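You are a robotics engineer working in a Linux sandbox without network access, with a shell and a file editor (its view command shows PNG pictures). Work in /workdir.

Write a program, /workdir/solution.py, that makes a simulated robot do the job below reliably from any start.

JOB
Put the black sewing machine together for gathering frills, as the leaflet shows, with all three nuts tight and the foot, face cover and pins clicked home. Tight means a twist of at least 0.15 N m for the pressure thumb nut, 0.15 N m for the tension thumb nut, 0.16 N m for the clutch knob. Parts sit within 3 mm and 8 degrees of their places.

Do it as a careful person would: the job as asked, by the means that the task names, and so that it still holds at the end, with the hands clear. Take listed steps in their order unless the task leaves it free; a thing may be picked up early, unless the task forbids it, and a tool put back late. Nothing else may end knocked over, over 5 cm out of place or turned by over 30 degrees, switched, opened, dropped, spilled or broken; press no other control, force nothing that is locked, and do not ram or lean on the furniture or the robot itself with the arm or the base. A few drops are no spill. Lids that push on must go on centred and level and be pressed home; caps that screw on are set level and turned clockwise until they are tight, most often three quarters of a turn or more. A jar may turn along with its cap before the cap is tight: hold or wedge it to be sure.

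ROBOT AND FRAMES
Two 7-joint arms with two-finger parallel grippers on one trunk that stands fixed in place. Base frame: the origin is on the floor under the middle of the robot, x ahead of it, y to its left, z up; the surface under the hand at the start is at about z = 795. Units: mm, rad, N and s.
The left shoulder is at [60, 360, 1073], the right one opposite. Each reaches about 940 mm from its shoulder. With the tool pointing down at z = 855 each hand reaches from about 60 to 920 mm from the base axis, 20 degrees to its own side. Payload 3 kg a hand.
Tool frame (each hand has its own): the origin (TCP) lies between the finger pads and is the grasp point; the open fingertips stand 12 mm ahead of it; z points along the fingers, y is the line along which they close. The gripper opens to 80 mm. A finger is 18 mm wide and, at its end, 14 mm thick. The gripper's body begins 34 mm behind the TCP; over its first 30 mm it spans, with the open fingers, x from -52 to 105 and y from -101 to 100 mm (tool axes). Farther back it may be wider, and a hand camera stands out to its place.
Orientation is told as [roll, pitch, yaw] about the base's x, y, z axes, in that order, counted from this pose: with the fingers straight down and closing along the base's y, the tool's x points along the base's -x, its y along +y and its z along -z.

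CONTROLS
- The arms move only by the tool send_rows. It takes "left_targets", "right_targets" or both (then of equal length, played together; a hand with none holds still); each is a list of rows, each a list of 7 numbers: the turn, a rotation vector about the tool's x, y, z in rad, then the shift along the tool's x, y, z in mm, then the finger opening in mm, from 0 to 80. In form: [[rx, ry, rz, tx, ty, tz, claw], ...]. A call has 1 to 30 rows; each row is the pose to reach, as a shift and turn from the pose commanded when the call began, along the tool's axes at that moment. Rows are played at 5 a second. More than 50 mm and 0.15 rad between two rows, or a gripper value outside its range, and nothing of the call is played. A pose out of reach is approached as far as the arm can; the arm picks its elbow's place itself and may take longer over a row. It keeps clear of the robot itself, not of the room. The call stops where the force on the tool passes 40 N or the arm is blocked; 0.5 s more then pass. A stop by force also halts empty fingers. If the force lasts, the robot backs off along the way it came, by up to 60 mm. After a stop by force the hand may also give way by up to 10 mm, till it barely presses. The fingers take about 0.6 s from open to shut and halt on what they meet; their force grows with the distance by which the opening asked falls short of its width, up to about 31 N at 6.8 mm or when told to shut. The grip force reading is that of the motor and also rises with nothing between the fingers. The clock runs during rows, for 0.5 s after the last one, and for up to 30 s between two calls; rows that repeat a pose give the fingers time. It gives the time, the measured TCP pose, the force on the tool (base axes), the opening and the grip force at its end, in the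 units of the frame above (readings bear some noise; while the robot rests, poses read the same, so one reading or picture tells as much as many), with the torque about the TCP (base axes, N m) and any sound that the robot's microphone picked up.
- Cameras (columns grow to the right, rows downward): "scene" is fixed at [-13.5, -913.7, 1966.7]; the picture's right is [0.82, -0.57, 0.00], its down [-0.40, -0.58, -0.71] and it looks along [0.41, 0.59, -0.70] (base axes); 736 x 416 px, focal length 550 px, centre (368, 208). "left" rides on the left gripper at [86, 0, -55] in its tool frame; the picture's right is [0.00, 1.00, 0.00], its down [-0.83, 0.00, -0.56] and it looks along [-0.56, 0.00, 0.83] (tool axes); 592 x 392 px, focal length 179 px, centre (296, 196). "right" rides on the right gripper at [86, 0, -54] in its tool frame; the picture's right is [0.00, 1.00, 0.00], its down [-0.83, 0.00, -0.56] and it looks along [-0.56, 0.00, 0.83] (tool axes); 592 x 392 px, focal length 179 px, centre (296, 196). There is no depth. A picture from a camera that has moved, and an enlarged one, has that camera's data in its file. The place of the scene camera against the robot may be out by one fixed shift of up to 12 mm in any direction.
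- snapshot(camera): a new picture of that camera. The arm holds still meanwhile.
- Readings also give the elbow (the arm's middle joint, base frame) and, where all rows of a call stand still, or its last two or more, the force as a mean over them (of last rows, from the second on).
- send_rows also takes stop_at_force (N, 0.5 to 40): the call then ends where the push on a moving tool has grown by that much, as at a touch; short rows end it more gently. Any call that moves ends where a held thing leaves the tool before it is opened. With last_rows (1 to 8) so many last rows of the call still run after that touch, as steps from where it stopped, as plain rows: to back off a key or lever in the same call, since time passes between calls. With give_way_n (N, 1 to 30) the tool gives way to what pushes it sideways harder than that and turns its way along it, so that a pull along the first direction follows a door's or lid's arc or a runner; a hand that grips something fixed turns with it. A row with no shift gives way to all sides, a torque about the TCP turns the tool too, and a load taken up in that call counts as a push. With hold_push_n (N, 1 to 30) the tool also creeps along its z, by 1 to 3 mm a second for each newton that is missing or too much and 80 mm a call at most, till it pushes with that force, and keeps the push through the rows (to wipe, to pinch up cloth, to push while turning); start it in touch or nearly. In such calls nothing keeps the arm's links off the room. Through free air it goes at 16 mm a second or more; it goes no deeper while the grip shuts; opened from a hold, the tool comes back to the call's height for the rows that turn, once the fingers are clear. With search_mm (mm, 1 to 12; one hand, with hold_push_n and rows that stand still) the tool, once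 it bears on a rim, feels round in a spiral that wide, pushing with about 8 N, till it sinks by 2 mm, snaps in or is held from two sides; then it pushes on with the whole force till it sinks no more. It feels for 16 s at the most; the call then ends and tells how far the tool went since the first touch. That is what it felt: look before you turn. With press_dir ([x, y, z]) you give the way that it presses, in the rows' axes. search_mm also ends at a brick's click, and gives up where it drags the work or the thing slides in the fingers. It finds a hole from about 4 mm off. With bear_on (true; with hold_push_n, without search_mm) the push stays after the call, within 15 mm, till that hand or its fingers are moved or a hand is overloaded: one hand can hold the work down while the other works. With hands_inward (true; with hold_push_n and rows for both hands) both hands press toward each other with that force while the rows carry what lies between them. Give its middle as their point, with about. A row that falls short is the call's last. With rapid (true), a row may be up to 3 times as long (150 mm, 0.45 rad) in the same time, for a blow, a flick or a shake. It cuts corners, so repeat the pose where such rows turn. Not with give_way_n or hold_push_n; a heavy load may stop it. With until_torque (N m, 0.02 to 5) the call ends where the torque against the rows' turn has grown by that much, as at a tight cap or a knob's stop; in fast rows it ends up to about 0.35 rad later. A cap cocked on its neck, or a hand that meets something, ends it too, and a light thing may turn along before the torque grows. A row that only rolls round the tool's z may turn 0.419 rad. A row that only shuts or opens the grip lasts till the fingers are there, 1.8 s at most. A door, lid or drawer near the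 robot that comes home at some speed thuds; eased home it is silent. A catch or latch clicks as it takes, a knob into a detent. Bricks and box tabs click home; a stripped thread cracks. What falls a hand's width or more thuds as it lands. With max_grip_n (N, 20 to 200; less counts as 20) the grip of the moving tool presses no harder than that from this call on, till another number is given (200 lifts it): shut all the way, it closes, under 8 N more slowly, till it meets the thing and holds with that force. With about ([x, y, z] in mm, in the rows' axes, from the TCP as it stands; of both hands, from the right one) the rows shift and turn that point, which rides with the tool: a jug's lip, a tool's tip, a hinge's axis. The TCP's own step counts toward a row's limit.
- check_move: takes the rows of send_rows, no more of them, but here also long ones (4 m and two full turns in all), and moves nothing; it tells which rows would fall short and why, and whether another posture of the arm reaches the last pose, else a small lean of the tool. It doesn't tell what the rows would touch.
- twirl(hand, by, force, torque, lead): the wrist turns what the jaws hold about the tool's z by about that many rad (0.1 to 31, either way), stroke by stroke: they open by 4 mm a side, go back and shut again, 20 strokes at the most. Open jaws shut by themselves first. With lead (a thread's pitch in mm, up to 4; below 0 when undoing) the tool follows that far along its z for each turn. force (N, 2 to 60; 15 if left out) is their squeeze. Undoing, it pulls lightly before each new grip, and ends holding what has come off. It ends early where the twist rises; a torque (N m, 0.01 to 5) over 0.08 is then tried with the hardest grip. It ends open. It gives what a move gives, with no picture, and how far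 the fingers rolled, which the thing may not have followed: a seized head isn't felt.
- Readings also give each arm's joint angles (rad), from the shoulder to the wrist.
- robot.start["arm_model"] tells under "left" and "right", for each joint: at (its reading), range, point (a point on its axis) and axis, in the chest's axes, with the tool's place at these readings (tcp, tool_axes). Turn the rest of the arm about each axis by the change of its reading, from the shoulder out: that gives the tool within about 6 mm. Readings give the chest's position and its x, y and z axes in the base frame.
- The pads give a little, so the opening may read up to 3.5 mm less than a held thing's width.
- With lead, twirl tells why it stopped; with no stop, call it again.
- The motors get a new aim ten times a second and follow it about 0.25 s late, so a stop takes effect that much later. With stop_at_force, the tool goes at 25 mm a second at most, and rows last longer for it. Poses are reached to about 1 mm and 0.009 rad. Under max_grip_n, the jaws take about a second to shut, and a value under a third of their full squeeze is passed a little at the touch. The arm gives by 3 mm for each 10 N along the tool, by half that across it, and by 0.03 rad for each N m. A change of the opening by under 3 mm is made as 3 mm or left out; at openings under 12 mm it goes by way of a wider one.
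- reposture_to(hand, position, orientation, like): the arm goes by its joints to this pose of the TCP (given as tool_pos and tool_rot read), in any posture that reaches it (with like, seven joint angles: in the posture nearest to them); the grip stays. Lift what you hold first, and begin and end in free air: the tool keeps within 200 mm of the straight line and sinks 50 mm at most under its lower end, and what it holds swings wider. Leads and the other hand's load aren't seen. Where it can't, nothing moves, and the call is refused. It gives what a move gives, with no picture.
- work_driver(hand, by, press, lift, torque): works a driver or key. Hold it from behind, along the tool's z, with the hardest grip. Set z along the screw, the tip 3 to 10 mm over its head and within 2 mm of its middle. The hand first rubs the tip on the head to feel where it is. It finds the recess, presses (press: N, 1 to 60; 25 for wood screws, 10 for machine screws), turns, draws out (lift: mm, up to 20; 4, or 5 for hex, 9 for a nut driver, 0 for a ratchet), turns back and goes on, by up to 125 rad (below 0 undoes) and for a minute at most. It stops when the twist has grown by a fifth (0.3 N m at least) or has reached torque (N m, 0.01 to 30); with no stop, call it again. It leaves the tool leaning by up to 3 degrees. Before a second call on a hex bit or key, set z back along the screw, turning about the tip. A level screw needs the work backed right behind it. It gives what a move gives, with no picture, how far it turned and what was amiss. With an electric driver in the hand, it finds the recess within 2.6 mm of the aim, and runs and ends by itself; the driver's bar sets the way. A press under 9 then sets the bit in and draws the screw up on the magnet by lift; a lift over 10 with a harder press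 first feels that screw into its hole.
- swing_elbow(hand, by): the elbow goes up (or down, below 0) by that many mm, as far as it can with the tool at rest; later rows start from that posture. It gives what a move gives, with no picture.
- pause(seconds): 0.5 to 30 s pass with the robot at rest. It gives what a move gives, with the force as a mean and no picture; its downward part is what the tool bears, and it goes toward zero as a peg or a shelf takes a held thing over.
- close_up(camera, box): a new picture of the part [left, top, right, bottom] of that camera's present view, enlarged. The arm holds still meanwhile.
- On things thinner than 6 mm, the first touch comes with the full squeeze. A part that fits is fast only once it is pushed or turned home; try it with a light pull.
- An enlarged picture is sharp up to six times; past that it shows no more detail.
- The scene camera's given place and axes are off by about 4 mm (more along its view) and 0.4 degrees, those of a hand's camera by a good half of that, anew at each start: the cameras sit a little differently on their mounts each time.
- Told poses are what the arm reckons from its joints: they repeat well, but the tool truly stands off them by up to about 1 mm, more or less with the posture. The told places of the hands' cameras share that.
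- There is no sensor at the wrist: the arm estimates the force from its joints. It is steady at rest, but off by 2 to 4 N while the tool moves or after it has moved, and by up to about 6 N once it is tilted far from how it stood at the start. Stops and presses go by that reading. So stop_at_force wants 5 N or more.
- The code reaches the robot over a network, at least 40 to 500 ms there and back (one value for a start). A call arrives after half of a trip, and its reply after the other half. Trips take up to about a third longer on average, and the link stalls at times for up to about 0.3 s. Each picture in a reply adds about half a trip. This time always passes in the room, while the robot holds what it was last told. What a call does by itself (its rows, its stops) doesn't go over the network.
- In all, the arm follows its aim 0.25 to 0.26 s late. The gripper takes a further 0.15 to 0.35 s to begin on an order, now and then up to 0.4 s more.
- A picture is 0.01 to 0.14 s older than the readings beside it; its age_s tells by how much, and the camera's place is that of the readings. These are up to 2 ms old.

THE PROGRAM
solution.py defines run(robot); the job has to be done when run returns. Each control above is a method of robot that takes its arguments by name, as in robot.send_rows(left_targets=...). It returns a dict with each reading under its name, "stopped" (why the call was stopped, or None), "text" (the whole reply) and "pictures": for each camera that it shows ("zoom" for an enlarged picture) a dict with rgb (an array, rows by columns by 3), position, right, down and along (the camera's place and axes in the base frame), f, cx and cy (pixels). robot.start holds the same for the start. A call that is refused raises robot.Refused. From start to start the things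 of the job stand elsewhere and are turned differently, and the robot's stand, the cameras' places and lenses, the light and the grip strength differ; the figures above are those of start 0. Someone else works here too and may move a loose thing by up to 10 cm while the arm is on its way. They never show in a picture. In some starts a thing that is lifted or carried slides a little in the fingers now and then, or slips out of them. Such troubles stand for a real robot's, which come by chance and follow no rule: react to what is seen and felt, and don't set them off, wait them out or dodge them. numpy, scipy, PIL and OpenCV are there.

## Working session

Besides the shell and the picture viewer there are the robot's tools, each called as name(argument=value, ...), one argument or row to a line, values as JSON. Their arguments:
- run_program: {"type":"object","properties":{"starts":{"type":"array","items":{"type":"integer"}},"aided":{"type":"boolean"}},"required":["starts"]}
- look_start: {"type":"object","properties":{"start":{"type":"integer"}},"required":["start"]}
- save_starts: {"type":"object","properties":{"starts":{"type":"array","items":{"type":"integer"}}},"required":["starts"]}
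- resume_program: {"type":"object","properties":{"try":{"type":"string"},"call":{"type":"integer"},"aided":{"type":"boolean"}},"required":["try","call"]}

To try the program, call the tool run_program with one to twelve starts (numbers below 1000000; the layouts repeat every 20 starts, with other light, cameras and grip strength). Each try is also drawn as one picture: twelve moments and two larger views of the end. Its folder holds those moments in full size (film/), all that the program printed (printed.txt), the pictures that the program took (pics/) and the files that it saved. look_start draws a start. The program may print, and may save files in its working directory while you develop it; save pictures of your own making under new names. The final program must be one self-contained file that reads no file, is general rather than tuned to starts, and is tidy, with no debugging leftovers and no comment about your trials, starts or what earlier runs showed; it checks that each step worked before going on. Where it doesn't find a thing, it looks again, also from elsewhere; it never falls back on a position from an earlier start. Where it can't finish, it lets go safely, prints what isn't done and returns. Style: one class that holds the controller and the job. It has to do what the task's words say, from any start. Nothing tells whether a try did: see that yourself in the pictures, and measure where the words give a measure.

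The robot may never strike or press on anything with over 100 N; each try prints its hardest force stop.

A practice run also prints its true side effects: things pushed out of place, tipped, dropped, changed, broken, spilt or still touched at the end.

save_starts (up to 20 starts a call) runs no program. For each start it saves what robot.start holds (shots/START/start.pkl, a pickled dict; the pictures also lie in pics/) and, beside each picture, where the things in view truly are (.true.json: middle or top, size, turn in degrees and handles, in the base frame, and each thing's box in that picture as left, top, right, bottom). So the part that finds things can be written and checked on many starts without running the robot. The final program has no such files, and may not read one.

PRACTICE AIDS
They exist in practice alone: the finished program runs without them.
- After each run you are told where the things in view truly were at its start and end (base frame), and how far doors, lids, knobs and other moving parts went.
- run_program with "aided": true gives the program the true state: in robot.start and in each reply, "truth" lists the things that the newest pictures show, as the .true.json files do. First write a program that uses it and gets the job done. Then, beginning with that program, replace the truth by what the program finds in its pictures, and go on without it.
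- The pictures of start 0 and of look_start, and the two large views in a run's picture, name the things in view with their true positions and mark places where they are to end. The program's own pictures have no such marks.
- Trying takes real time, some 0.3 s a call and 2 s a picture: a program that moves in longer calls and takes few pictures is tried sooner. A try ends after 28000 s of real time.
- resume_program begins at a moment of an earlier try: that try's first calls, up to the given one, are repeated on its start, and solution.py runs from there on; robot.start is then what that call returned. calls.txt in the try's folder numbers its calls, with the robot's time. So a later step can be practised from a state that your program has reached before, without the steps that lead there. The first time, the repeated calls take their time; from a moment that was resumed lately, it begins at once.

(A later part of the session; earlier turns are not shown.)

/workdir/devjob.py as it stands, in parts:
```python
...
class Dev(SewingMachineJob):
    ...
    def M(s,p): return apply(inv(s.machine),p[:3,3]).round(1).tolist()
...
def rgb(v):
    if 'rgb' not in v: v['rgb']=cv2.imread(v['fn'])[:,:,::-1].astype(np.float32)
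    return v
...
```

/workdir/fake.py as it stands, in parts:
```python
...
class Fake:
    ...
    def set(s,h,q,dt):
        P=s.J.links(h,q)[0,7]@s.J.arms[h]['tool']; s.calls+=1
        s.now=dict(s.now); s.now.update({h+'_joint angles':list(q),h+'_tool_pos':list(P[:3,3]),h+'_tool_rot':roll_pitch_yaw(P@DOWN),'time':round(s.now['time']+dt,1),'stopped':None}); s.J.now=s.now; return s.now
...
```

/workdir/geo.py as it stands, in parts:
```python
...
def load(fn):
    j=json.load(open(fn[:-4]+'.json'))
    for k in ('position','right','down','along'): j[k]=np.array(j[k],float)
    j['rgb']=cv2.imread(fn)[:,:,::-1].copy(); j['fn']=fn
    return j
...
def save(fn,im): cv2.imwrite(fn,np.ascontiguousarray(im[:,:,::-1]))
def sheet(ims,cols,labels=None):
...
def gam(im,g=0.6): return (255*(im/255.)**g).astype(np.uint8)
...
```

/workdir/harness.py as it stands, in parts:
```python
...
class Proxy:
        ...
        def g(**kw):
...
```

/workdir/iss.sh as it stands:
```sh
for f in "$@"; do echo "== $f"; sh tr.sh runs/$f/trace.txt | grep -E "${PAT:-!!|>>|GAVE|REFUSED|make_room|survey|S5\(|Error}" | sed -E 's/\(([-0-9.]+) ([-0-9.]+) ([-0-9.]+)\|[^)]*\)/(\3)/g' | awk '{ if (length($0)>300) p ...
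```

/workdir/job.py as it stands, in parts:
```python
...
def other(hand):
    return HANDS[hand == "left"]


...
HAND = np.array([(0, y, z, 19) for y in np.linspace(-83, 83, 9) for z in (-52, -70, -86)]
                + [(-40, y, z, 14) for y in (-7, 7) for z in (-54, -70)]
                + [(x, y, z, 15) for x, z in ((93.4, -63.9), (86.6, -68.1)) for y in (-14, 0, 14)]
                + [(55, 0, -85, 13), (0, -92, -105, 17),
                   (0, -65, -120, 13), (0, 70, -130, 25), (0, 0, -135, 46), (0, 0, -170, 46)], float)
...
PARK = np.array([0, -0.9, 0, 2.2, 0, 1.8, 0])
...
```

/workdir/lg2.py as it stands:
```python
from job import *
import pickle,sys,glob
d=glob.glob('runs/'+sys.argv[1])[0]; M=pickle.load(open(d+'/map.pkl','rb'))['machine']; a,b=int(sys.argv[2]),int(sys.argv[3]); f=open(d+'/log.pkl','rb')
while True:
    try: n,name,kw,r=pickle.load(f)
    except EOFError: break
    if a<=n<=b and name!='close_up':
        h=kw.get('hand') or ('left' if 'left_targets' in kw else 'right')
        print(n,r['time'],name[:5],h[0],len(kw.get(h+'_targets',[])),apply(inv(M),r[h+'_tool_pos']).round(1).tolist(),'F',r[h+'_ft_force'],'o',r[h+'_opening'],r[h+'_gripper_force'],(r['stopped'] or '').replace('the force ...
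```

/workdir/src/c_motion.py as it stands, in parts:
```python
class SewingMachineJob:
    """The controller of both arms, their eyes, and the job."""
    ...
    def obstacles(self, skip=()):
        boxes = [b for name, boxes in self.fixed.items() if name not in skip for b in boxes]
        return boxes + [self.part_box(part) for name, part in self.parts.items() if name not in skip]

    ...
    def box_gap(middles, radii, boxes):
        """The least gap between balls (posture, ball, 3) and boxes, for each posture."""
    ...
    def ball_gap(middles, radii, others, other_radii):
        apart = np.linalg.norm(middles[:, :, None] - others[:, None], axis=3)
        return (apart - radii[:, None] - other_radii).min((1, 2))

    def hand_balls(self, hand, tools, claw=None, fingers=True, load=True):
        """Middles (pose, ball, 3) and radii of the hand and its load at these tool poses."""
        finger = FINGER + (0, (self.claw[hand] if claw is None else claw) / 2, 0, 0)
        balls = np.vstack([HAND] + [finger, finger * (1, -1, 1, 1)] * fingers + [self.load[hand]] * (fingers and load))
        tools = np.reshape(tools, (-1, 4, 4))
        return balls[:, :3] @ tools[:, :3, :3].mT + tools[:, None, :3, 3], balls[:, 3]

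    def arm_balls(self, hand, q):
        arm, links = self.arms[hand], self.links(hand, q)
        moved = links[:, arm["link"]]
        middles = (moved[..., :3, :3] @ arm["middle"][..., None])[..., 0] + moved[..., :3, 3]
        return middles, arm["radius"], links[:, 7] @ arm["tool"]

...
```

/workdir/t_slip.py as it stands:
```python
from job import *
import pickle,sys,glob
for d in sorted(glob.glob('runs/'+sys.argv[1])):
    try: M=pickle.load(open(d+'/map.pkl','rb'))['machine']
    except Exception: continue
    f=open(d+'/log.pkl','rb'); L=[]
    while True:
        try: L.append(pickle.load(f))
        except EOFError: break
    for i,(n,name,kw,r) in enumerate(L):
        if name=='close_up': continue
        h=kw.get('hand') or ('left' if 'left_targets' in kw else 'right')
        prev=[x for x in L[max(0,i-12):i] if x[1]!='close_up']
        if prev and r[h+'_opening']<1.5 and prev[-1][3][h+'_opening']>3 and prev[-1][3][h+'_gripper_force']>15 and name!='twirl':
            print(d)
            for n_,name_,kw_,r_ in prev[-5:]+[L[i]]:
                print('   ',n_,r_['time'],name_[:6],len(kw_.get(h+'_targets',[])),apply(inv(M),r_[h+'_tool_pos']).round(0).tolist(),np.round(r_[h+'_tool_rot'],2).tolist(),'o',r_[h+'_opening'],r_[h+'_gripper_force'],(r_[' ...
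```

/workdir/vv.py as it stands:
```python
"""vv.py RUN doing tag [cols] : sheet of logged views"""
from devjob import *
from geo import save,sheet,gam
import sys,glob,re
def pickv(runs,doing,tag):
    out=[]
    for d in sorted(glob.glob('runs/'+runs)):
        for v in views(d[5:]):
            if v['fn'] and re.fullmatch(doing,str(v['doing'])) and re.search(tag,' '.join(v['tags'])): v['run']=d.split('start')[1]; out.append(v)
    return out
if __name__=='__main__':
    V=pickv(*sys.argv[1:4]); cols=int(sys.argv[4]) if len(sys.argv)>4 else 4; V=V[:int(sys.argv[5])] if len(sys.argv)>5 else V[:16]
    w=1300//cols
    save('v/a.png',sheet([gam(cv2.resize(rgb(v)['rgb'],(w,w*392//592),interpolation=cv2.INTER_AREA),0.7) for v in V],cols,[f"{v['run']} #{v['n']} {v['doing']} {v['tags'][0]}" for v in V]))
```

```bash
cd /workdir && python lg2.py 021_start169 470 476; python lg2.py 021_start172 1116 1120; python lg2.py 021_start178 703 710; python lg2.py 021_start179 180 188;  python lg2.py 021_start172 366 376; python t_slip.py '021*' | grep -B2 "left the tool" | cut -c1-130 | grep -v "^--"
```

```text
471 930.1 send_ l 1 [-131.2, -194.5, 37.8] F [-0.2, 2.2, 0.1] o 28.0 0.0  
472 931.1 send_ l 2 [-131.2, -193.6, -5.6] F [-1.3, 0.2, 1.8] o 28.0 0.2  
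474 932.7 send_ l 9 [-131.4, -194.1, -10.7] F [-2.0, 0.4, 3.1] o 28.0 0.1 stopped in row 4 (left hand): changed by as much as was aske  stop_a=10
475 935.8 send_ l 7 [-131.0, -194.0, 38.5] F [-0.4, -0.7, -0.8] o 28.0 0.1   stop_a=25
476 936.8 send_ l 2 [-131.1, -194.0, 38.2] F [-0.2, -0.6, -0.6] o 28.0 0.0  
1116 2255.3 send_ l 3 [190.5, 251.6, 47.5] F [-0.5, 0.6, -0.7] o 42.4 0.0  
1117 2256.3 send_ l 2 [190.5, 249.8, 4.1] F [-1.4, -0.6, -0.4] o 42.4 0.0  
1119 2258.9 send_ l 9 [190.7, 249.9, -22.0] F [-0.6, 0.7, 1.2] o 42.4 0.1 stopped in row 9 (left hand): changed by as much as was aske  stop_a=10
1120 2262.6 send_ l 9 [190.0, 250.2, 48.0] F [-1.0, 1.2, -0.1] o 42.4 0.0   stop_a=25
703 1497.0 send_ r 2 [-199.6, -59.2, -12.3] F [1.7, -1.2, 0.6] o 44.9 0.0  
705 1499.6 send_ r 9 [-199.7, -59.9, -44.5] F [1.6, 0.5, 1.4] o 44.9 0.1   stop_a=10
706 1500.3 send_ r 1 [-200.1, -58.6, -45.5] F [2.7, 0.3, 0.2] o 44.9 0.1  
707 1501.9 send_ r 5 [-199.9, -58.3, -47.7] F [2.2, -0.3, 1.6] o 44.9 0.1   stop_a=6
708 1503.1 send_ r 2 [-199.9, -58.2, -47.7] F [2.0, -0.9, 1.2] o 38.1 0.1 stopped in row 1 (right hand): passed its limit at 40 N (the 
709 1504.0 send_ r 2 [-199.8, -58.2, -47.7] F [1.7, 0.0, 1.1] o 44.2 0.1  
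710 1507.9 send_ r 10 [-200.5, -58.9, 32.5] F [0.5, 0.3, -1.1] o 44.2 0.0   stop_a=25
180 323.8 send_ l 2 [-188.0, 222.4, 38.7] F [0.2, -1.5, 1.4] o 21.0 0.0  
181 325.0 send_ l 2 [-188.4, 222.6, -5.5] F [1.6, -0.2, 2.4] o 21.0 0.1  
183 328.0 send_ l 9 [-188.9, 223.0, -38.3] F [-0.3, 0.0, 2.9] o 21.0 0.0   stop_a=10
184 328.9 send_ l 1 [-188.1, 222.3, -38.2] F [0.6, 0.0, 2.0] o 21.0 0.1  
185 330.7 send_ l 5 [-187.9, 222.3, -41.2] F [-0.1, 0.1, 2.5] o 21.0 0.1   stop_a=6
186 332.2 send_ l 2 [-188.0, 222.3, -41.1] F [-0.4, 0.0, 2.6] o 0.0 30.3  
187 333.8 send_ l 2 [-188.0, 222.3, -41.1] F [-0.3, -0.2, 2.6] o 21.0 0.1  
188 337.9 send_ l 11 [-189.2, 222.4, 38.2] F [-0.2, -1.2, -1.1] o 21.0 0.1   stop_a=25
366 576.9 repos l 0 [0.3, 142.5, 329.8] F [2.2, 8.4, -0.6] o 16.9 37.5  
367 578.5 repos l 0 [0.4, 142.7, 133.2] F [1.9, 7.8, 0.7] o 16.9 37.2  
368 579.5 send_ l 2 [-0.4, 125.5, 132.9] F [0.6, 8.8, 0.2] o 16.9 37.0  
369 580.3 send_ l 1 [-0.9, 125.0, 133.9] F [1.1, 9.3, -0.2] o 16.9 37.0  
370 583.0 send_ l 11 [-0.4, 112.6, 133.2] F [1.5, 16.7, -3.3] o 16.9 37.0   stop_a=9
371 586.0 send_ l 12 [-0.1, 112.5, 133.1] F [-0.5, 26.6, -1.7] o 16.9 36.9   hold_p=26
372 589.0 send_ l 12 [0.0, 112.3, 132.9] F [-0.6, 30.8, -0.8] o 16.9 37.1   hold_p=30
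373 591.9 send_ l 12 [0.1, 112.2, 132.9] F [-2.2, 29.8, -0.5] o 16.9 37.6   hold_p=30
374 593.8 send_ l 4 [-1.3, 132.7, 134.3] F [1.1, 7.7, 0.0] o 16.9 36.7   stop_a=25
375 594.9 repos l 0 [0.4, 143.4, 132.5] F [1.4, 7.8, -0.9] o 16.9 36.7  
376 596.5 repos l 0 [0.1, 142.9, 329.3] F [1.9, 7.2, 0.2] o 16.9 37.1  
    197 319.2 send_r 3 [-164.0, 200.0, -23.0] [0.18, -0.25, 0.2] o 13.4 39.2  
    198 321.0 send_r 5 [-167.0, 201.0, 47.0] [0.18, -0.26, 0.18] o 13.4 38.4  
    199 323.0 repost 0 [-79.0, 171.0, 107.0] [0.18, -0.25, -0.21] o 0.0 28.3 stopped (left hand): the held thing left the tool; th
    126 214.3 send_r 2 [-74.0, 389.0, -42.0] [0.0, -0.35, 2.62] o 29.7 37.2  
    127 215.5 send_r 3 [-75.0, 389.0, -33.0] [0.0, -0.35, 2.62] o 29.7 36.7  
    128 217.3 send_r 5 [-74.0, 388.0, 38.0] [-0.0, -0.35, 2.62] o 0.0 25.7 stopped in row 5 (left hand): the held thing left the t
    780 1497.8 send_r 3 [-0.0, 74.0, 239.0] [0.0, 0.0, 0.0] o 24.0 36.7  
    781 1498.7 send_r 5 [-1.0, 74.0, 243.0] [0.0, 0.0, -0.0] o 24.0 36.5 stopped in row 2 (left hand): the force on the tool passe
    782 1499.9 repost 0 [0.0, 74.0, 268.0] [-0.01, -0.0, -0.0] o 0.0 28.9 stopped (left hand): the held thing left the tool; the c
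    129 224.3 send_r 3 [-152.0, 499.0, -31.0] [0.0, -0.36, -0.0] o 29.4 36.8  
    130 225.9 send_r 5 [-153.0, 498.0, 39.0] [-0.0, -0.35, -0.0] o 29.4 36.8  
    131 227.7 repost 0 [-115.0, 499.0, 81.0] [0.0, -0.35, -0.03] o 0.0 28.0 stopped (left hand): the held thing left the tool; the
    398 660.5 send_r 2 [76.0, -334.0, -47.0] [0.0, 0.0, -2.09] o 25.7 37.0  
    399 661.8 send_r 3 [76.0, -334.0, -38.0] [0.0, 0.0, -2.09] o 25.7 37.3  
    400 663.4 send_r 5 [75.0, -333.0, 32.0] [0.0, 0.0, -2.09] o 0.0 25.6 stopped in row 5 (right hand): the held thing left the to
    415 697.8 send_r 2 [73.0, -334.0, -47.0] [0.0, 0.0, -2.09] o 25.7 36.9  
    416 699.0 send_r 3 [74.0, -333.0, -38.0] [0.0, 0.0, -2.09] o 25.7 37.1  
    417 700.1 send_r 5 [74.0, -334.0, -2.0] [0.0, 0.0, -2.09] o 0.0 28.6 stopped in row 3 (right hand): the held thing left the to
    633 1249.2 send_r 2 [-66.0, 73.0, 118.0] [-2.08, 1.57, 1.07] o 25.5 36.9  
    634 1250.4 send_r 3 [-66.0, 73.0, 120.0] [0.2, 1.56, -2.94] o 25.5 37.0  
    635 1251.5 send_r 5 [-66.0, 72.0, 164.0] [0.91, 1.57, -2.23] o 0.0 25.0 stopped in row 3 (right hand): the held thing left the
    765 1666.1 send_r 2 [-0.0, 74.0, 239.0] [0.0, -0.0, -1.58] o 24.1 37.1  
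    766 1667.3 send_r 3 [-0.0, 74.0, 242.0] [-0.0, 0.0, -1.57] o 24.1 36.9  
    767 1668.4 send_r 5 [1.0, 74.0, 284.0] [0.0, -0.0, -1.58] o 0.0 28.7 stopped in row 3 (left hand): the held thing left the too
    975 2203.2 send_r 3 [1.0, -231.0, 148.0] [1.55, -1.05, 0.03] o 40.6 37.0  
    976 2204.2 send_r 5 [4.0, -233.0, 155.0] [1.54, -1.05, 0.03] o 40.2 36.2 stopped in row 2 (right hand): the force on the tool 
    977 2205.5 repost 0 [10.0, -235.0, 185.0] [1.56, -1.06, 0.0] o 0.0 28.6 stopped (right hand): the held thing left the tool; th
    559 1235.2 send_r 3 [0.0, 75.0, 240.0] [0.0, 0.0, 0.01] o 24.1 35.2  
    560 1236.1 send_r 5 [0.0, 75.0, 245.0] [0.0, 0.0, 0.01] o 23.5 35.6 stopped in row 2 (right hand): the force on the tool passe
    561 1237.3 repost 0 [2.0, 77.0, 287.0] [0.01, -0.02, 0.01] o 0.0 27.1 stopped (right hand): the held thing left the tool; the 
    263 467.0 send_r 2 [-161.0, 438.0, -40.0] [-0.0, 0.0, -2.15] o 17.0 39.9  
    264 468.4 send_r 3 [-161.0, 438.0, -30.0] [-0.0, 0.0, -2.15] o 17.0 39.8  
    265 470.1 send_r 5 [-161.0, 438.0, 34.0] [-0.0, -0.0, -2.15] o 0.0 31.2 stopped in row 5 (left hand): the held thing left the 
    563 1164.5 send_r 5 [-135.0, 328.0, 38.0] [-0.0, -0.0, -2.62] o 13.5 40.3  
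    564 1166.7 repost 0 [-134.0, 328.0, 329.0] [-0.0, -0.0, -2.62] o 13.5 40.4  
    565 1170.3 repost 0 [-60.0, 235.0, 318.0] [0.01, 0.01, -1.05] o 0.0 30.9 stopped (left hand): the held thing left the tool; th
    746 1696.0 send_r 3 [-79.0, -365.0, -20.0] [0.0, 0.0, -0.0] o 33.5 40.1  
    747 1697.8 send_r 5 [-79.0, -364.0, 50.0] [0.0, 0.0, -0.0] o 33.5 39.9  
    748 1699.8 repost 0 [-48.0, -445.0, 155.0] [0.02, 0.14, -0.79] o 0.0 28.5 stopped (right hand): the held thing left the tool; 
    1070 2423.0 send_r 3 [-139.0, -156.0, -15.0] [-0.0, 0.0, -0.0] o 30.0 40.1  
    1071 2424.8 send_r 5 [-138.0, -156.0, 56.0] [-0.0, 0.0, 0.0] o 30.0 39.7  
    1072 2427.4 repost 0 [-183.0, -223.0, 56.0] [0.0, -0.0, 1.0] o 0.0 27.5 stopped (right hand): the held thing left the tool; th
```

```bash
cd /workdir && cat > t_refu.py <<'EOF'
from devjob import *
from fake import Fake
import glob,re
for d in sorted(glob.glob('runs/'+sys.argv[1])):
    s=int(d.split('start')[1]); L=open(d+'/trace.txt').read().split('\n')
    for i,l in enumerate(L):
        if 'REFUSED' not in l: continue
        J=SewingMachineJob(Fake(s)); J.__dict__.update(pickle.load(open(d+'/map.pkl','rb'))); J.parts={}
        h='left' if 'left' in l else 'right'; b,a=[np.array(x.split(),float) for x in re.findall(r'\[([^]]*)\]',l)]
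        J.now=J.robot.set(other(h),PARK,0); J.claw[h]=30
        q=np.linspace(a,b,15); link=J.arms[h]['link']; arm,radii,tools=J.arm_balls(h,q); body,br=J.hand_balls(h,tools)
        outer=np.hstack([arm[:,link>=5],body]),np.r_[radii[link>=5],br]; fore=(link==4)|(link==5)&(radii<40)
        G=dict(arm=J.box_gap(arm[:,link>2],radii[link>2],J.obstacles()),self=J.ball_gap(*outer,arm[:,link<=2],radii[link<=2]),fore=J.ball_gap(body[:,:len(HAND)-2],br[:len(HAND)-2],arm[:,fore],radii[fore]),hand=J.box_gap(body,br,J.obstacles()))
        nxt=next(x for x in L[i:] if x.startswith('#'))
        tilt=np.degrees(np.arccos(np.clip((tools[:,:3,:3]@tools[0,2,:3])[:,2],-1,1))).max()
        print(s,h[0],' '.join(f'{k} {g.min():.0f}/{g[-1]:.0f}' for k,g in G.items()),'from',J.M(tools[0]),'to',J.M(tools[-1]),'z',tools[-1][:3,2].round(1),f'tilt {tilt:.0f} dq {np.abs(a-b).max():.1f}',re.sub(' +',' ',nxt)[10:36])
EOF
python t_refu.py '021*'; python - <<'EOF'
from vv import *
V=pickv('021_start169','long_spring','sight')[:2]+pickv('021_start172','felt 2','sight pick')[:2]
save('v/a.png',sheet([gam(cv2.resize(rgb(v)['rgb'],(325,215)),0.8) for v in V],4,[v['doing'] for v in V]))
EOF
```

```text
Traceback (most recent call last):
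  File "/workdir/t_refu.py", line 16, in <module>
    print(s,h[0],' '.join(f'{k} {g.min():.0f}/{g[-1]:.0f}' for k,g in G.items()),'from',J.M(tools[0]),'to',J.M(tools[-1]),'z',tools[-1][:3,2].round(1),f'tilt {tilt:.0f} dq {np.abs(a-b).max():.1f}',re.sub(' +',' ',nxt)[10:36])
                                                                                        ^^^
AttributeError: 'SewingMachineJob' object has no attribute 'M'
```

View /workdir/v/a.png

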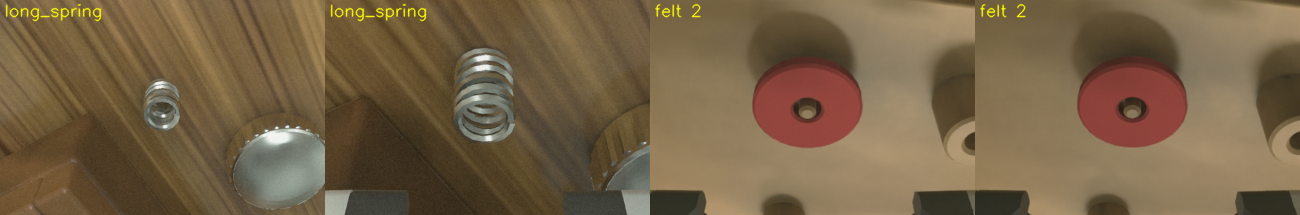

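```bash
cd /workdir && ls && wc -l src/*.py && cat build.sh && cat src/a_head.py src/b_const.py src/b_kinds.py src/b_steps.py
```

```text
D017.pkl
M.pkl
P0.pkl
Q0.pkl
__pycache__
ba.py
build.sh
collect.py
dev.py
devjob.py
fake.py
feas.py
feas2.py
feas3.py
feas4.py
feas5.py
feas6.py
geo.py
harness.py
iss.sh
job.py
last.sh
lay.py
lg.py
lg2.py
mech.py
mosaic.py
o1.txt
o2.txt
pics
pics.py
resume.txt
runs
shots
solution.py
src
src_020
start0
t_cal.py
t_cal2.py
t_det.py
t_h.py
t_hold.py
t_kin.py
t_lea.py
t_p2.py
t_p3.py
t_p4.py
t_p5.py
t_p6.py
t_p7.py
t_p8.py
t_par.py
t_plan.py
t_r.py
t_ref.py
t_refu.py
t_route.py
t_rz.py
t_seat.py
t_slip.py
tr.sh
truth.py
v
v1.py
v2.py
v3.py
v4.py
v5.py
v6.py
v7.py
v8.py
v9.py
vv.py
  129 src/a_head.py
   39 src/b_const.py
   31 src/b_kinds.py
   37 src/b_steps.py
  425 src/c_motion.py
  183 src/d_eyes.py
  160 src/e_parts.py
  153 src/f_plan.py
  216 src/g_hands.py
   65 src/h_job.py
 1438 total
cat src/[a-z]_*.py > job.py
"""Sets up the black sewing machine for gathering frills, in the order of the leaflet.

Units are mm, rad and N. A pose is a 4 x 4 matrix. The machine's frame has its origin in the
middle of the bed's top, x to the back, y toward the needle end and z up.
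"""
from contextlib import contextmanager

import cv2
import numpy as np
from scipy import ndimage
from scipy.optimize import least_squares, linear_sum_assignment
from scipy.spatial.transform import Rotation

X, Y, Z = np.eye(3)
HANDS = ("left", "right")
DOWN = np.diag([-1.0, 1.0, -1.0, 1.0])


def other(hand):
    return HANDS[hand == "left"]


def cheapest(option):
    return option[0]


def unit(v):
    v = np.asarray(v, float)
    return v / np.linalg.norm(v, axis=-1, keepdims=True)


def shift(x=0.0, y=0.0, z=0.0):
    pose = np.eye(4)
    pose[:3, 3] = x, y, z
    return pose


def turn(axis, degrees):
    return twist([*(unit(axis) * np.radians(degrees)), 0, 0, 0])


def twist(six):
    """The pose with this rotation vector and shift."""
    pose = shift(*six[3:6])
    pose[:3, :3] = Rotation.from_rotvec(np.array(six[:3], float)).as_matrix()
    return pose


def untwist(pose):
    return np.r_[Rotation.from_matrix(pose[:3, :3]).as_rotvec(), pose[:3, 3]]


def roll_pitch_yaw(pose):
    yaw = np.arctan2(pose[1, 0], pose[0, 0])
    rest = turn(Z, -np.degrees(yaw)) @ pose
    return [float(np.arctan2(-rest[1, 2], rest[1, 1])), float(np.arctan2(-rest[2, 0], rest[0, 0])), float(yaw)]


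def inv(pose):
    return np.linalg.inv(pose)


def apply(pose, points):
    return np.asarray(points, float) @ pose[:3, :3].T + pose[:3, 3]


def box(x, y, z, frame=np.eye(4)):
    """An obstacle with these spans in the given frame, as its pose and half sizes."""
    spans = np.array([x, y, z], float)
    return frame @ shift(*spans.mean(1)), np.ptp(spans, axis=1) / 2


def camera_pose(picture):
    pose = shift(*picture["position"])
    pose[:3, :3] = Rotation.from_matrix(np.c_[picture["right"], picture["down"], picture["along"]]).as_matrix()
    return pose


def project(view, points):
    local = apply(inv(view["pose"]), points)
    return view["centre"] + view["f"] * local[..., :2] / np.maximum(local[..., 2:], 1)


def sample(view, points, image=None):
    """What the view shows at these points (rows, columns, 3); not a number outside its picture."""
    pixels = project(view, points).astype(np.float32)
    return cv2.remap(view["rgb"] if image is None else image, pixels, None, cv2.INTER_LINEAR,
                     borderValue=(np.nan,) * 3)


def plane(frame, half, step):
    """A grid of points (x, y, 3) on the frame's xy plane, so far to either side of its origin."""
    x, y = np.meshgrid(*(np.arange(-round(h / step), round(h / step) + 1) * step for h in half), indexing="ij")
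    return apply(frame, np.dstack([x, y, 0 * x]))


def vivid(rgb):
    """Colours on a scale that lifts the shadows and counts hue more than brightness."""
    root = np.sqrt(rgb)
    return 2 * root - root.mean(-1, keepdims=True)


def yellowness(rgb):
    return rgb[..., :2].min(-1) - rgb[..., 2]


def rim(radius, z, count=None):
    """Points on a level circle, each with the direction across it."""
    angle = np.linspace(0, 2 * np.pi, count or int(np.clip(3 * radius, 10, 40)), endpoint=False)
    across = np.c_[np.cos(angle), np.sin(angle), 0 * angle]
    return np.c_[radius * across + z * Z, across]


def outline(corners, z, spacing):
    """Points on a level chain of edges, each with the direction across it."""
    corners, points = np.c_[corners, np.full(len(corners), z)], []
    for a, b in zip(corners, corners[1:]):
        count = max(2, round(np.linalg.norm(b - a) / spacing))
        points += [[*(a + (b - a) * (k + 0.5) / count), *np.cross(unit(b - a), Z)] for k in range(count)]
    return np.array(points)


def oblong(x, y, z, spacing):
    return outline([(-x, -y), (x, -y), (x, y), (-x, y), (-x, -y)], z, spacing)


def grasp(tip, lean=0):
    """The tool's pose in a part's frame, with the fingertips so high and the hand leaning to -x."""
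    return shift(0, 0, tip) @ turn(Y, -lean) @ DOWN @ shift(0, 0, -12)


# The hand as balls (x, y, z, radius) in the tool's frame; FINGER's y counts from the pad's face.
HAND = np.array([(0, y, z, 19) for y in np.linspace(-83, 83, 9) for z in (-52, -70, -86)]
                + [(-40, y, z, 14) for y in (-7, 7) for z in (-54, -70)]
                + [(x, y, z, 15) for x, z in ((93.4, -63.9), (86.6, -68.1)) for y in (-14, 0, 14)]
                + [(55, 0, -85, 13), (0, -92, -105, 17),
                   (0, -65, -120, 13), (0, 70, -130, 25), (0, 0, -135, 46), (0, 0, -170, 46)], float)
FINGER = np.array([(x, 7.3, z, 7.3) for x in (-3, 3) for z in (4.7, -2)]
                  + [(0, 14, -14, 9), (0, 18, -27, 10)], float)

# Obstacles in the machine's frame, as spans of x, y and z.
TABLE, TABLE_FRONT, TABLE_LEFT = -60.3, -262, 640
MACHINE = [((-102, 102), (-193, 193), (TABLE, -5)), ((-90, 90), (-181, 181), (-5, 0)),
           ((-23, 23), (50, 98), (68, 197)), ((-10, 15), (70, 84), (10, 70)),
           ((-31, -23), (58, 86), (104, 132)), ((-65, -23), (68, 77), (113, 122)),
           ((-13, 13), (61, 87), (190, 204)), ((-5, 5), (69, 79), (190, 238)),
           ((-33, 33), (-165, 60), (122, 183)), ((-16, 16), (-100, 0), (183, 196)),
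           ((-40, 40), (-180, -85), (0, 130)), ((-57, -30), (-140, -115), (60, 140)),
           ((-17, 17), (-186, -160), (130, 164)), ((-8, 8), (-233, -160), (139, 155))]
ROOM = [((TABLE_FRONT, 470), (-2000, 662), (-200, TABLE)), ((462, 700), (-2000, 2000), (-800, 2000)),
        ((-2000, 700), (660, 900), (-800, 2000)), ((335, 440), (410, 585), (TABLE, 170)),
        ((180, 470), (-2000, -780), (TABLE, 130))]
# The robot's own platform, mast and head, in the base frame.
STAND = [((-210, 180), (-470, 470), (600, 740)), ((-195, -120), (-38, 38), (740, 1600)),
         ((-215, -15), (-90, 90), (1430, 1650))]

# The gilt diamonds along the bed's front and back edges.
BED_HEIGHT = 800.0
DIAMONDS = np.array([(x, 161.0 - 16.13 * k, 0.0) for x in (-71.5, 71.5) for k in range(15)])

PARK = np.array([0, -0.9, 0, 2.2, 0, 1.8, 0])
USUAL = np.array([0, 0, 0, 2.1, 0, 1.0, -0.8])
# Where each camera stands for the survey of the table, in the machine's frame; then spare places.
SURVEY = [("right", -140, -160), ("right", -60, -450), ("right", 170, -200), ("left", -140, 90), ("left", -110, 400),
          ("left", 170, 390), ("left", 190, 90)]
SECOND_SURVEY = [("left", -210, 260), ("left", 30, 520), ("left", 290, 250), ("left", 270, -40), ("right", -210, -40),
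                 ("right", -200, -340), ("right", 30, -290), ("right", -170, -560), ("right", 30, -580)]
LEAFLET_SLOPE = turn(Y, 29)

# The kinds of parts, each in a frame under its middle (the foot's is under its shank, toes to -x).
# size: half length, half width, height. edges: what shows from above, the plainest first.
# face: where its colour shows. period: the turn after which it looks the same, 0 if it is round.
KINDS = dict(
    case=dict(tip=2, size=(15.3, 15.3, 11), edges=[rim(14.9, 11), rim(11.4, 11)], face=rim(13.2, 11), colour="black"),
    bobbin=dict(tip=2, size=(10, 10, 11.5), edges=[rim(9.9, 11.3), rim(3.2, 11.3)], face=rim(6.5, 11.3), colour="steel"),
    plate=dict(tip=5.5, size=(33.5, 31.5, 14), edges=[oblong(33, 31, 3.5, 7), oblong(15, 3.4, 14, 7)],
               face=oblong(26, 24, 3.5, 10), colour="steel", period=180),
    foot=dict(tip=16, size=(24, 9, 32), face=np.vstack([oblong(2.5, 4.5, 32, 4), oblong(0.5, 6, 3, 4) - np.r_[12 * X, 0, 0, 0]]),
              edges=[outline([(-6, 8.7), (-23.6, 8.7), (-23.6, 3.2), (-15.8, 3.2), (-15.8, -3.2), (-23.6, -3.2),
                              (-23.6, -8.7), (-6, -8.7)], 3, 2.5), oblong(5.2, 7.1, 32, 2.5)],
              colour="steel", period=360),
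    cover=dict(tip=8, size=(61, 22, 23), face=oblong(53, 16, 5.5, 12), colour="steel", period=180,
               edges=[oblong(60.8, 22, 5.5, 9), *(rim(3.2, 5.5, 6) + np.r_[x * X, 0, 0, 0] for x in (-45, 45))]),
    disc=dict(tip=0.5, size=(13, 13, 4), edges=[rim(13.2, 3), rim(4, 4)], face=rim(8.5, 4), colour="steel", tray=True),
    short_spring=dict(tip=2, size=(8, 8, 12), edges=[rim(8.2, 11), rim(6.1, 11)], face=rim(7.2, 11.5), colour="brass"),
    tension_nut=dict(tip=2, size=(13, 13, 13), edges=[rim(12.7, 13), rim(4.3, 13)], face=rim(8.5, 13), colour="brass"),
    long_spring=dict(tip=5, size=(6.7, 6.7, 19), edges=[rim(6.8, 18.3), rim(5.2, 18.3)], face=rim(6, 18.7), colour="steel"),
    pressure_nut=dict(tip=3, size=(12, 12, 16), edges=[rim(11.8, 16), rim(4.2, 16)], face=rim(8, 16), colour="steel"),
    wheel=dict(tip=18.5, size=(65, 65, 27), edges=[rim(55.6, 23.4), rim(61.6, 23.4), rim(17, 27, 14), rim(8.5, 26.3, 14)],
               face=rim(58.6, 23.4), colour="steel"),
    washer=dict(tip=0.5, size=(15.5, 15.5, 4), edges=[rim(15.3, 4), rim(4.9, 4)], face=rim(10, 4), colour="brass", tray=True),
    knob=dict(tip=2, size=(22.3, 22.3, 17), edges=[rim(20.5, 14.2)], face=np.vstack([rim(17, 14), rim(2, 17)]), colour="steel"),
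    pin=dict(tip=46, size=(3, 3, 60), edges=[rim(2.6, 60)], face=rim(1, 60), colour="steel", tray=True),
    felt=dict(tip=0.5, size=(14.3, 14.3, 4), edges=[rim(14.3, 4), rim(3.8, 4)], face=rim(9, 4), colour="red", tray=True),
    reel=dict(tip=24, size=(16, 16, 42), edges=[rim(16, 42), rim(3.9, 41)], face=rim(11, 42), colour="steel"))
TRAY_HEIGHT = 16.2
LOOSE = [kind for kind in KINDS if kind != "pin"]
NAMES = {kind + number: kind for kind in KINDS
         for number in ((" 1", " 2") if kind in ("disc", "pin", "felt", "reel") else ("",))}

# The leaflet's steps. seat: the part's pose in the machine, which it enters along its own -z.
# rolls: how it may be turned there. grasps, width: how it is held. meets: how far before its seat
# it comes to the hole or stud. ends: how far before its seat it is let go, pressed or screwed.
FRONT, LEFT, RIGHT = turn(Y, -90), turn(X, -90) @ turn(Z, 90), turn(X, 90) @ turn(Z, 90)
ALL_ROUND = range(0, 360, 30)
TENSION_STUD, PRESSURE_STUD, SHAFT = shift(0, 72.3, 117.7) @ FRONT, shift(0, 74, 0), shift(0, 0, 147.2) @ RIGHT
SOCKETS = shift(0, -17, 0), shift(0, -83.5, 0)
STEPS = {
    "case": dict(seat=shift(0, 138, -19.8), rolls=(-135,), grasps=[grasp(7, 20)], width=30, meets=7, play=4.5),
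    "bobbin": dict(seat=shift(0, 138, -18.3), rolls=(-100, -90), grasps=[grasp(8, 15)], width=19, meets=9.5, play=6),
    "plate": dict(seat=shift(0, 137.8, -4.3), rolls=(-90,), grasps=[grasp(7.5, 15)], width=7, meets=4.3),
    "foot": dict(seat=shift(1.2, 78.3, 2.8), rolls=(0,), width=13.5, meets=10, ends=5, play=1.5, click=True,
                 grasps=[shift(-12, 0, 22) @ turn(Y, -lean) @ DOWN for lean in (60, 58)]),
    "cover": dict(seat=shift(0, 93, 133) @ LEFT, rolls=(0, 180), width=17.5, meets=8, play=6, click=True,
                  grasps=[turn(Z, angle) @ grasp(8) for angle in range(0, 180, 30)]),
    "disc 1": dict(seat=TENSION_STUD @ shift(z=30.5), grasps=[grasp(-0.5)], width=25.5, meets=34),
    "disc 2": dict(seat=TENSION_STUD @ shift(z=34.5), grasps=[grasp(-0.5)], width=25.5, meets=30),
    "short_spring": dict(seat=TENSION_STUD @ shift(z=38.5), grasps=[grasp(2)], width=15.5, meets=26),
    "tension_nut": dict(seat=TENSION_STUD @ shift(z=50.5), grasps=[grasp(3)], width=25.7, meets=14, ends=6.5, screw=True),
    "long_spring": dict(seat=PRESSURE_STUD @ shift(z=203), grasps=[grasp(6)], width=13, meets=34),
    "pressure_nut": dict(seat=PRESSURE_STUD @ shift(z=222), grasps=[grasp(4)], width=23.5, meets=15, ends=7, screw=True),
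    "wheel": dict(seat=SHAFT @ shift(z=185), grasps=[grasp(18.5)], width=33, meets=28),
    "washer": dict(seat=SHAFT @ shift(z=213), grasps=[grasp(0.5)], width=30.5, meets=19),
    "knob": dict(seat=SHAFT @ shift(z=217), grasps=[grasp(3)], width=41.5, meets=15, ends=8.4, screw=True),
    "pin 1": dict(seat=SOCKETS[0] @ shift(z=183), grasps=[grasp(46)], width=5.2, meets=12, play=9, click=True),
    "pin 2": dict(seat=SOCKETS[1] @ shift(z=183), grasps=[grasp(46)], width=5.2, meets=12, play=9, click=True),
    "felt 1": dict(seat=SOCKETS[0] @ shift(z=195), grasps=[grasp(-0.5)], width=28, meets=48, ends=13, drop=True),
    "felt 2": dict(seat=SOCKETS[1] @ shift(z=195), grasps=[grasp(-0.5)], width=28, meets=48, ends=13, drop=True),
    "reel 1": dict(seat=SOCKETS[0] @ shift(z=199), grasps=[grasp(24)], width=30.5, meets=44),
    "reel 2": dict(seat=SOCKETS[1] @ shift(z=199), grasps=[grasp(24)], width=30.5, meets=44)}
HOVER = 80
# Where the foot can be stood on the bed to be taken anew from the front.
BED_SPOTS = [shift(-76, 172, 0) @ turn(Z, -10), shift(-78, -35, 0), shift(-74, 0, 0) @ turn(Z, 15),
             shift(-76, -20, 0) @ turn(Z, -15), shift(-76, 160, 0) @ turn(Z, -25), shift(-70, 120, 0), shift(-70, 40, 0)]
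# Where no part is put down: before the needle and under the hand wheel.
WORKING_ROOM = [((-200, -100), (50, 105), (TABLE, 0)), ((-70, 70), (-240, -190), (TABLE, 0))]
```

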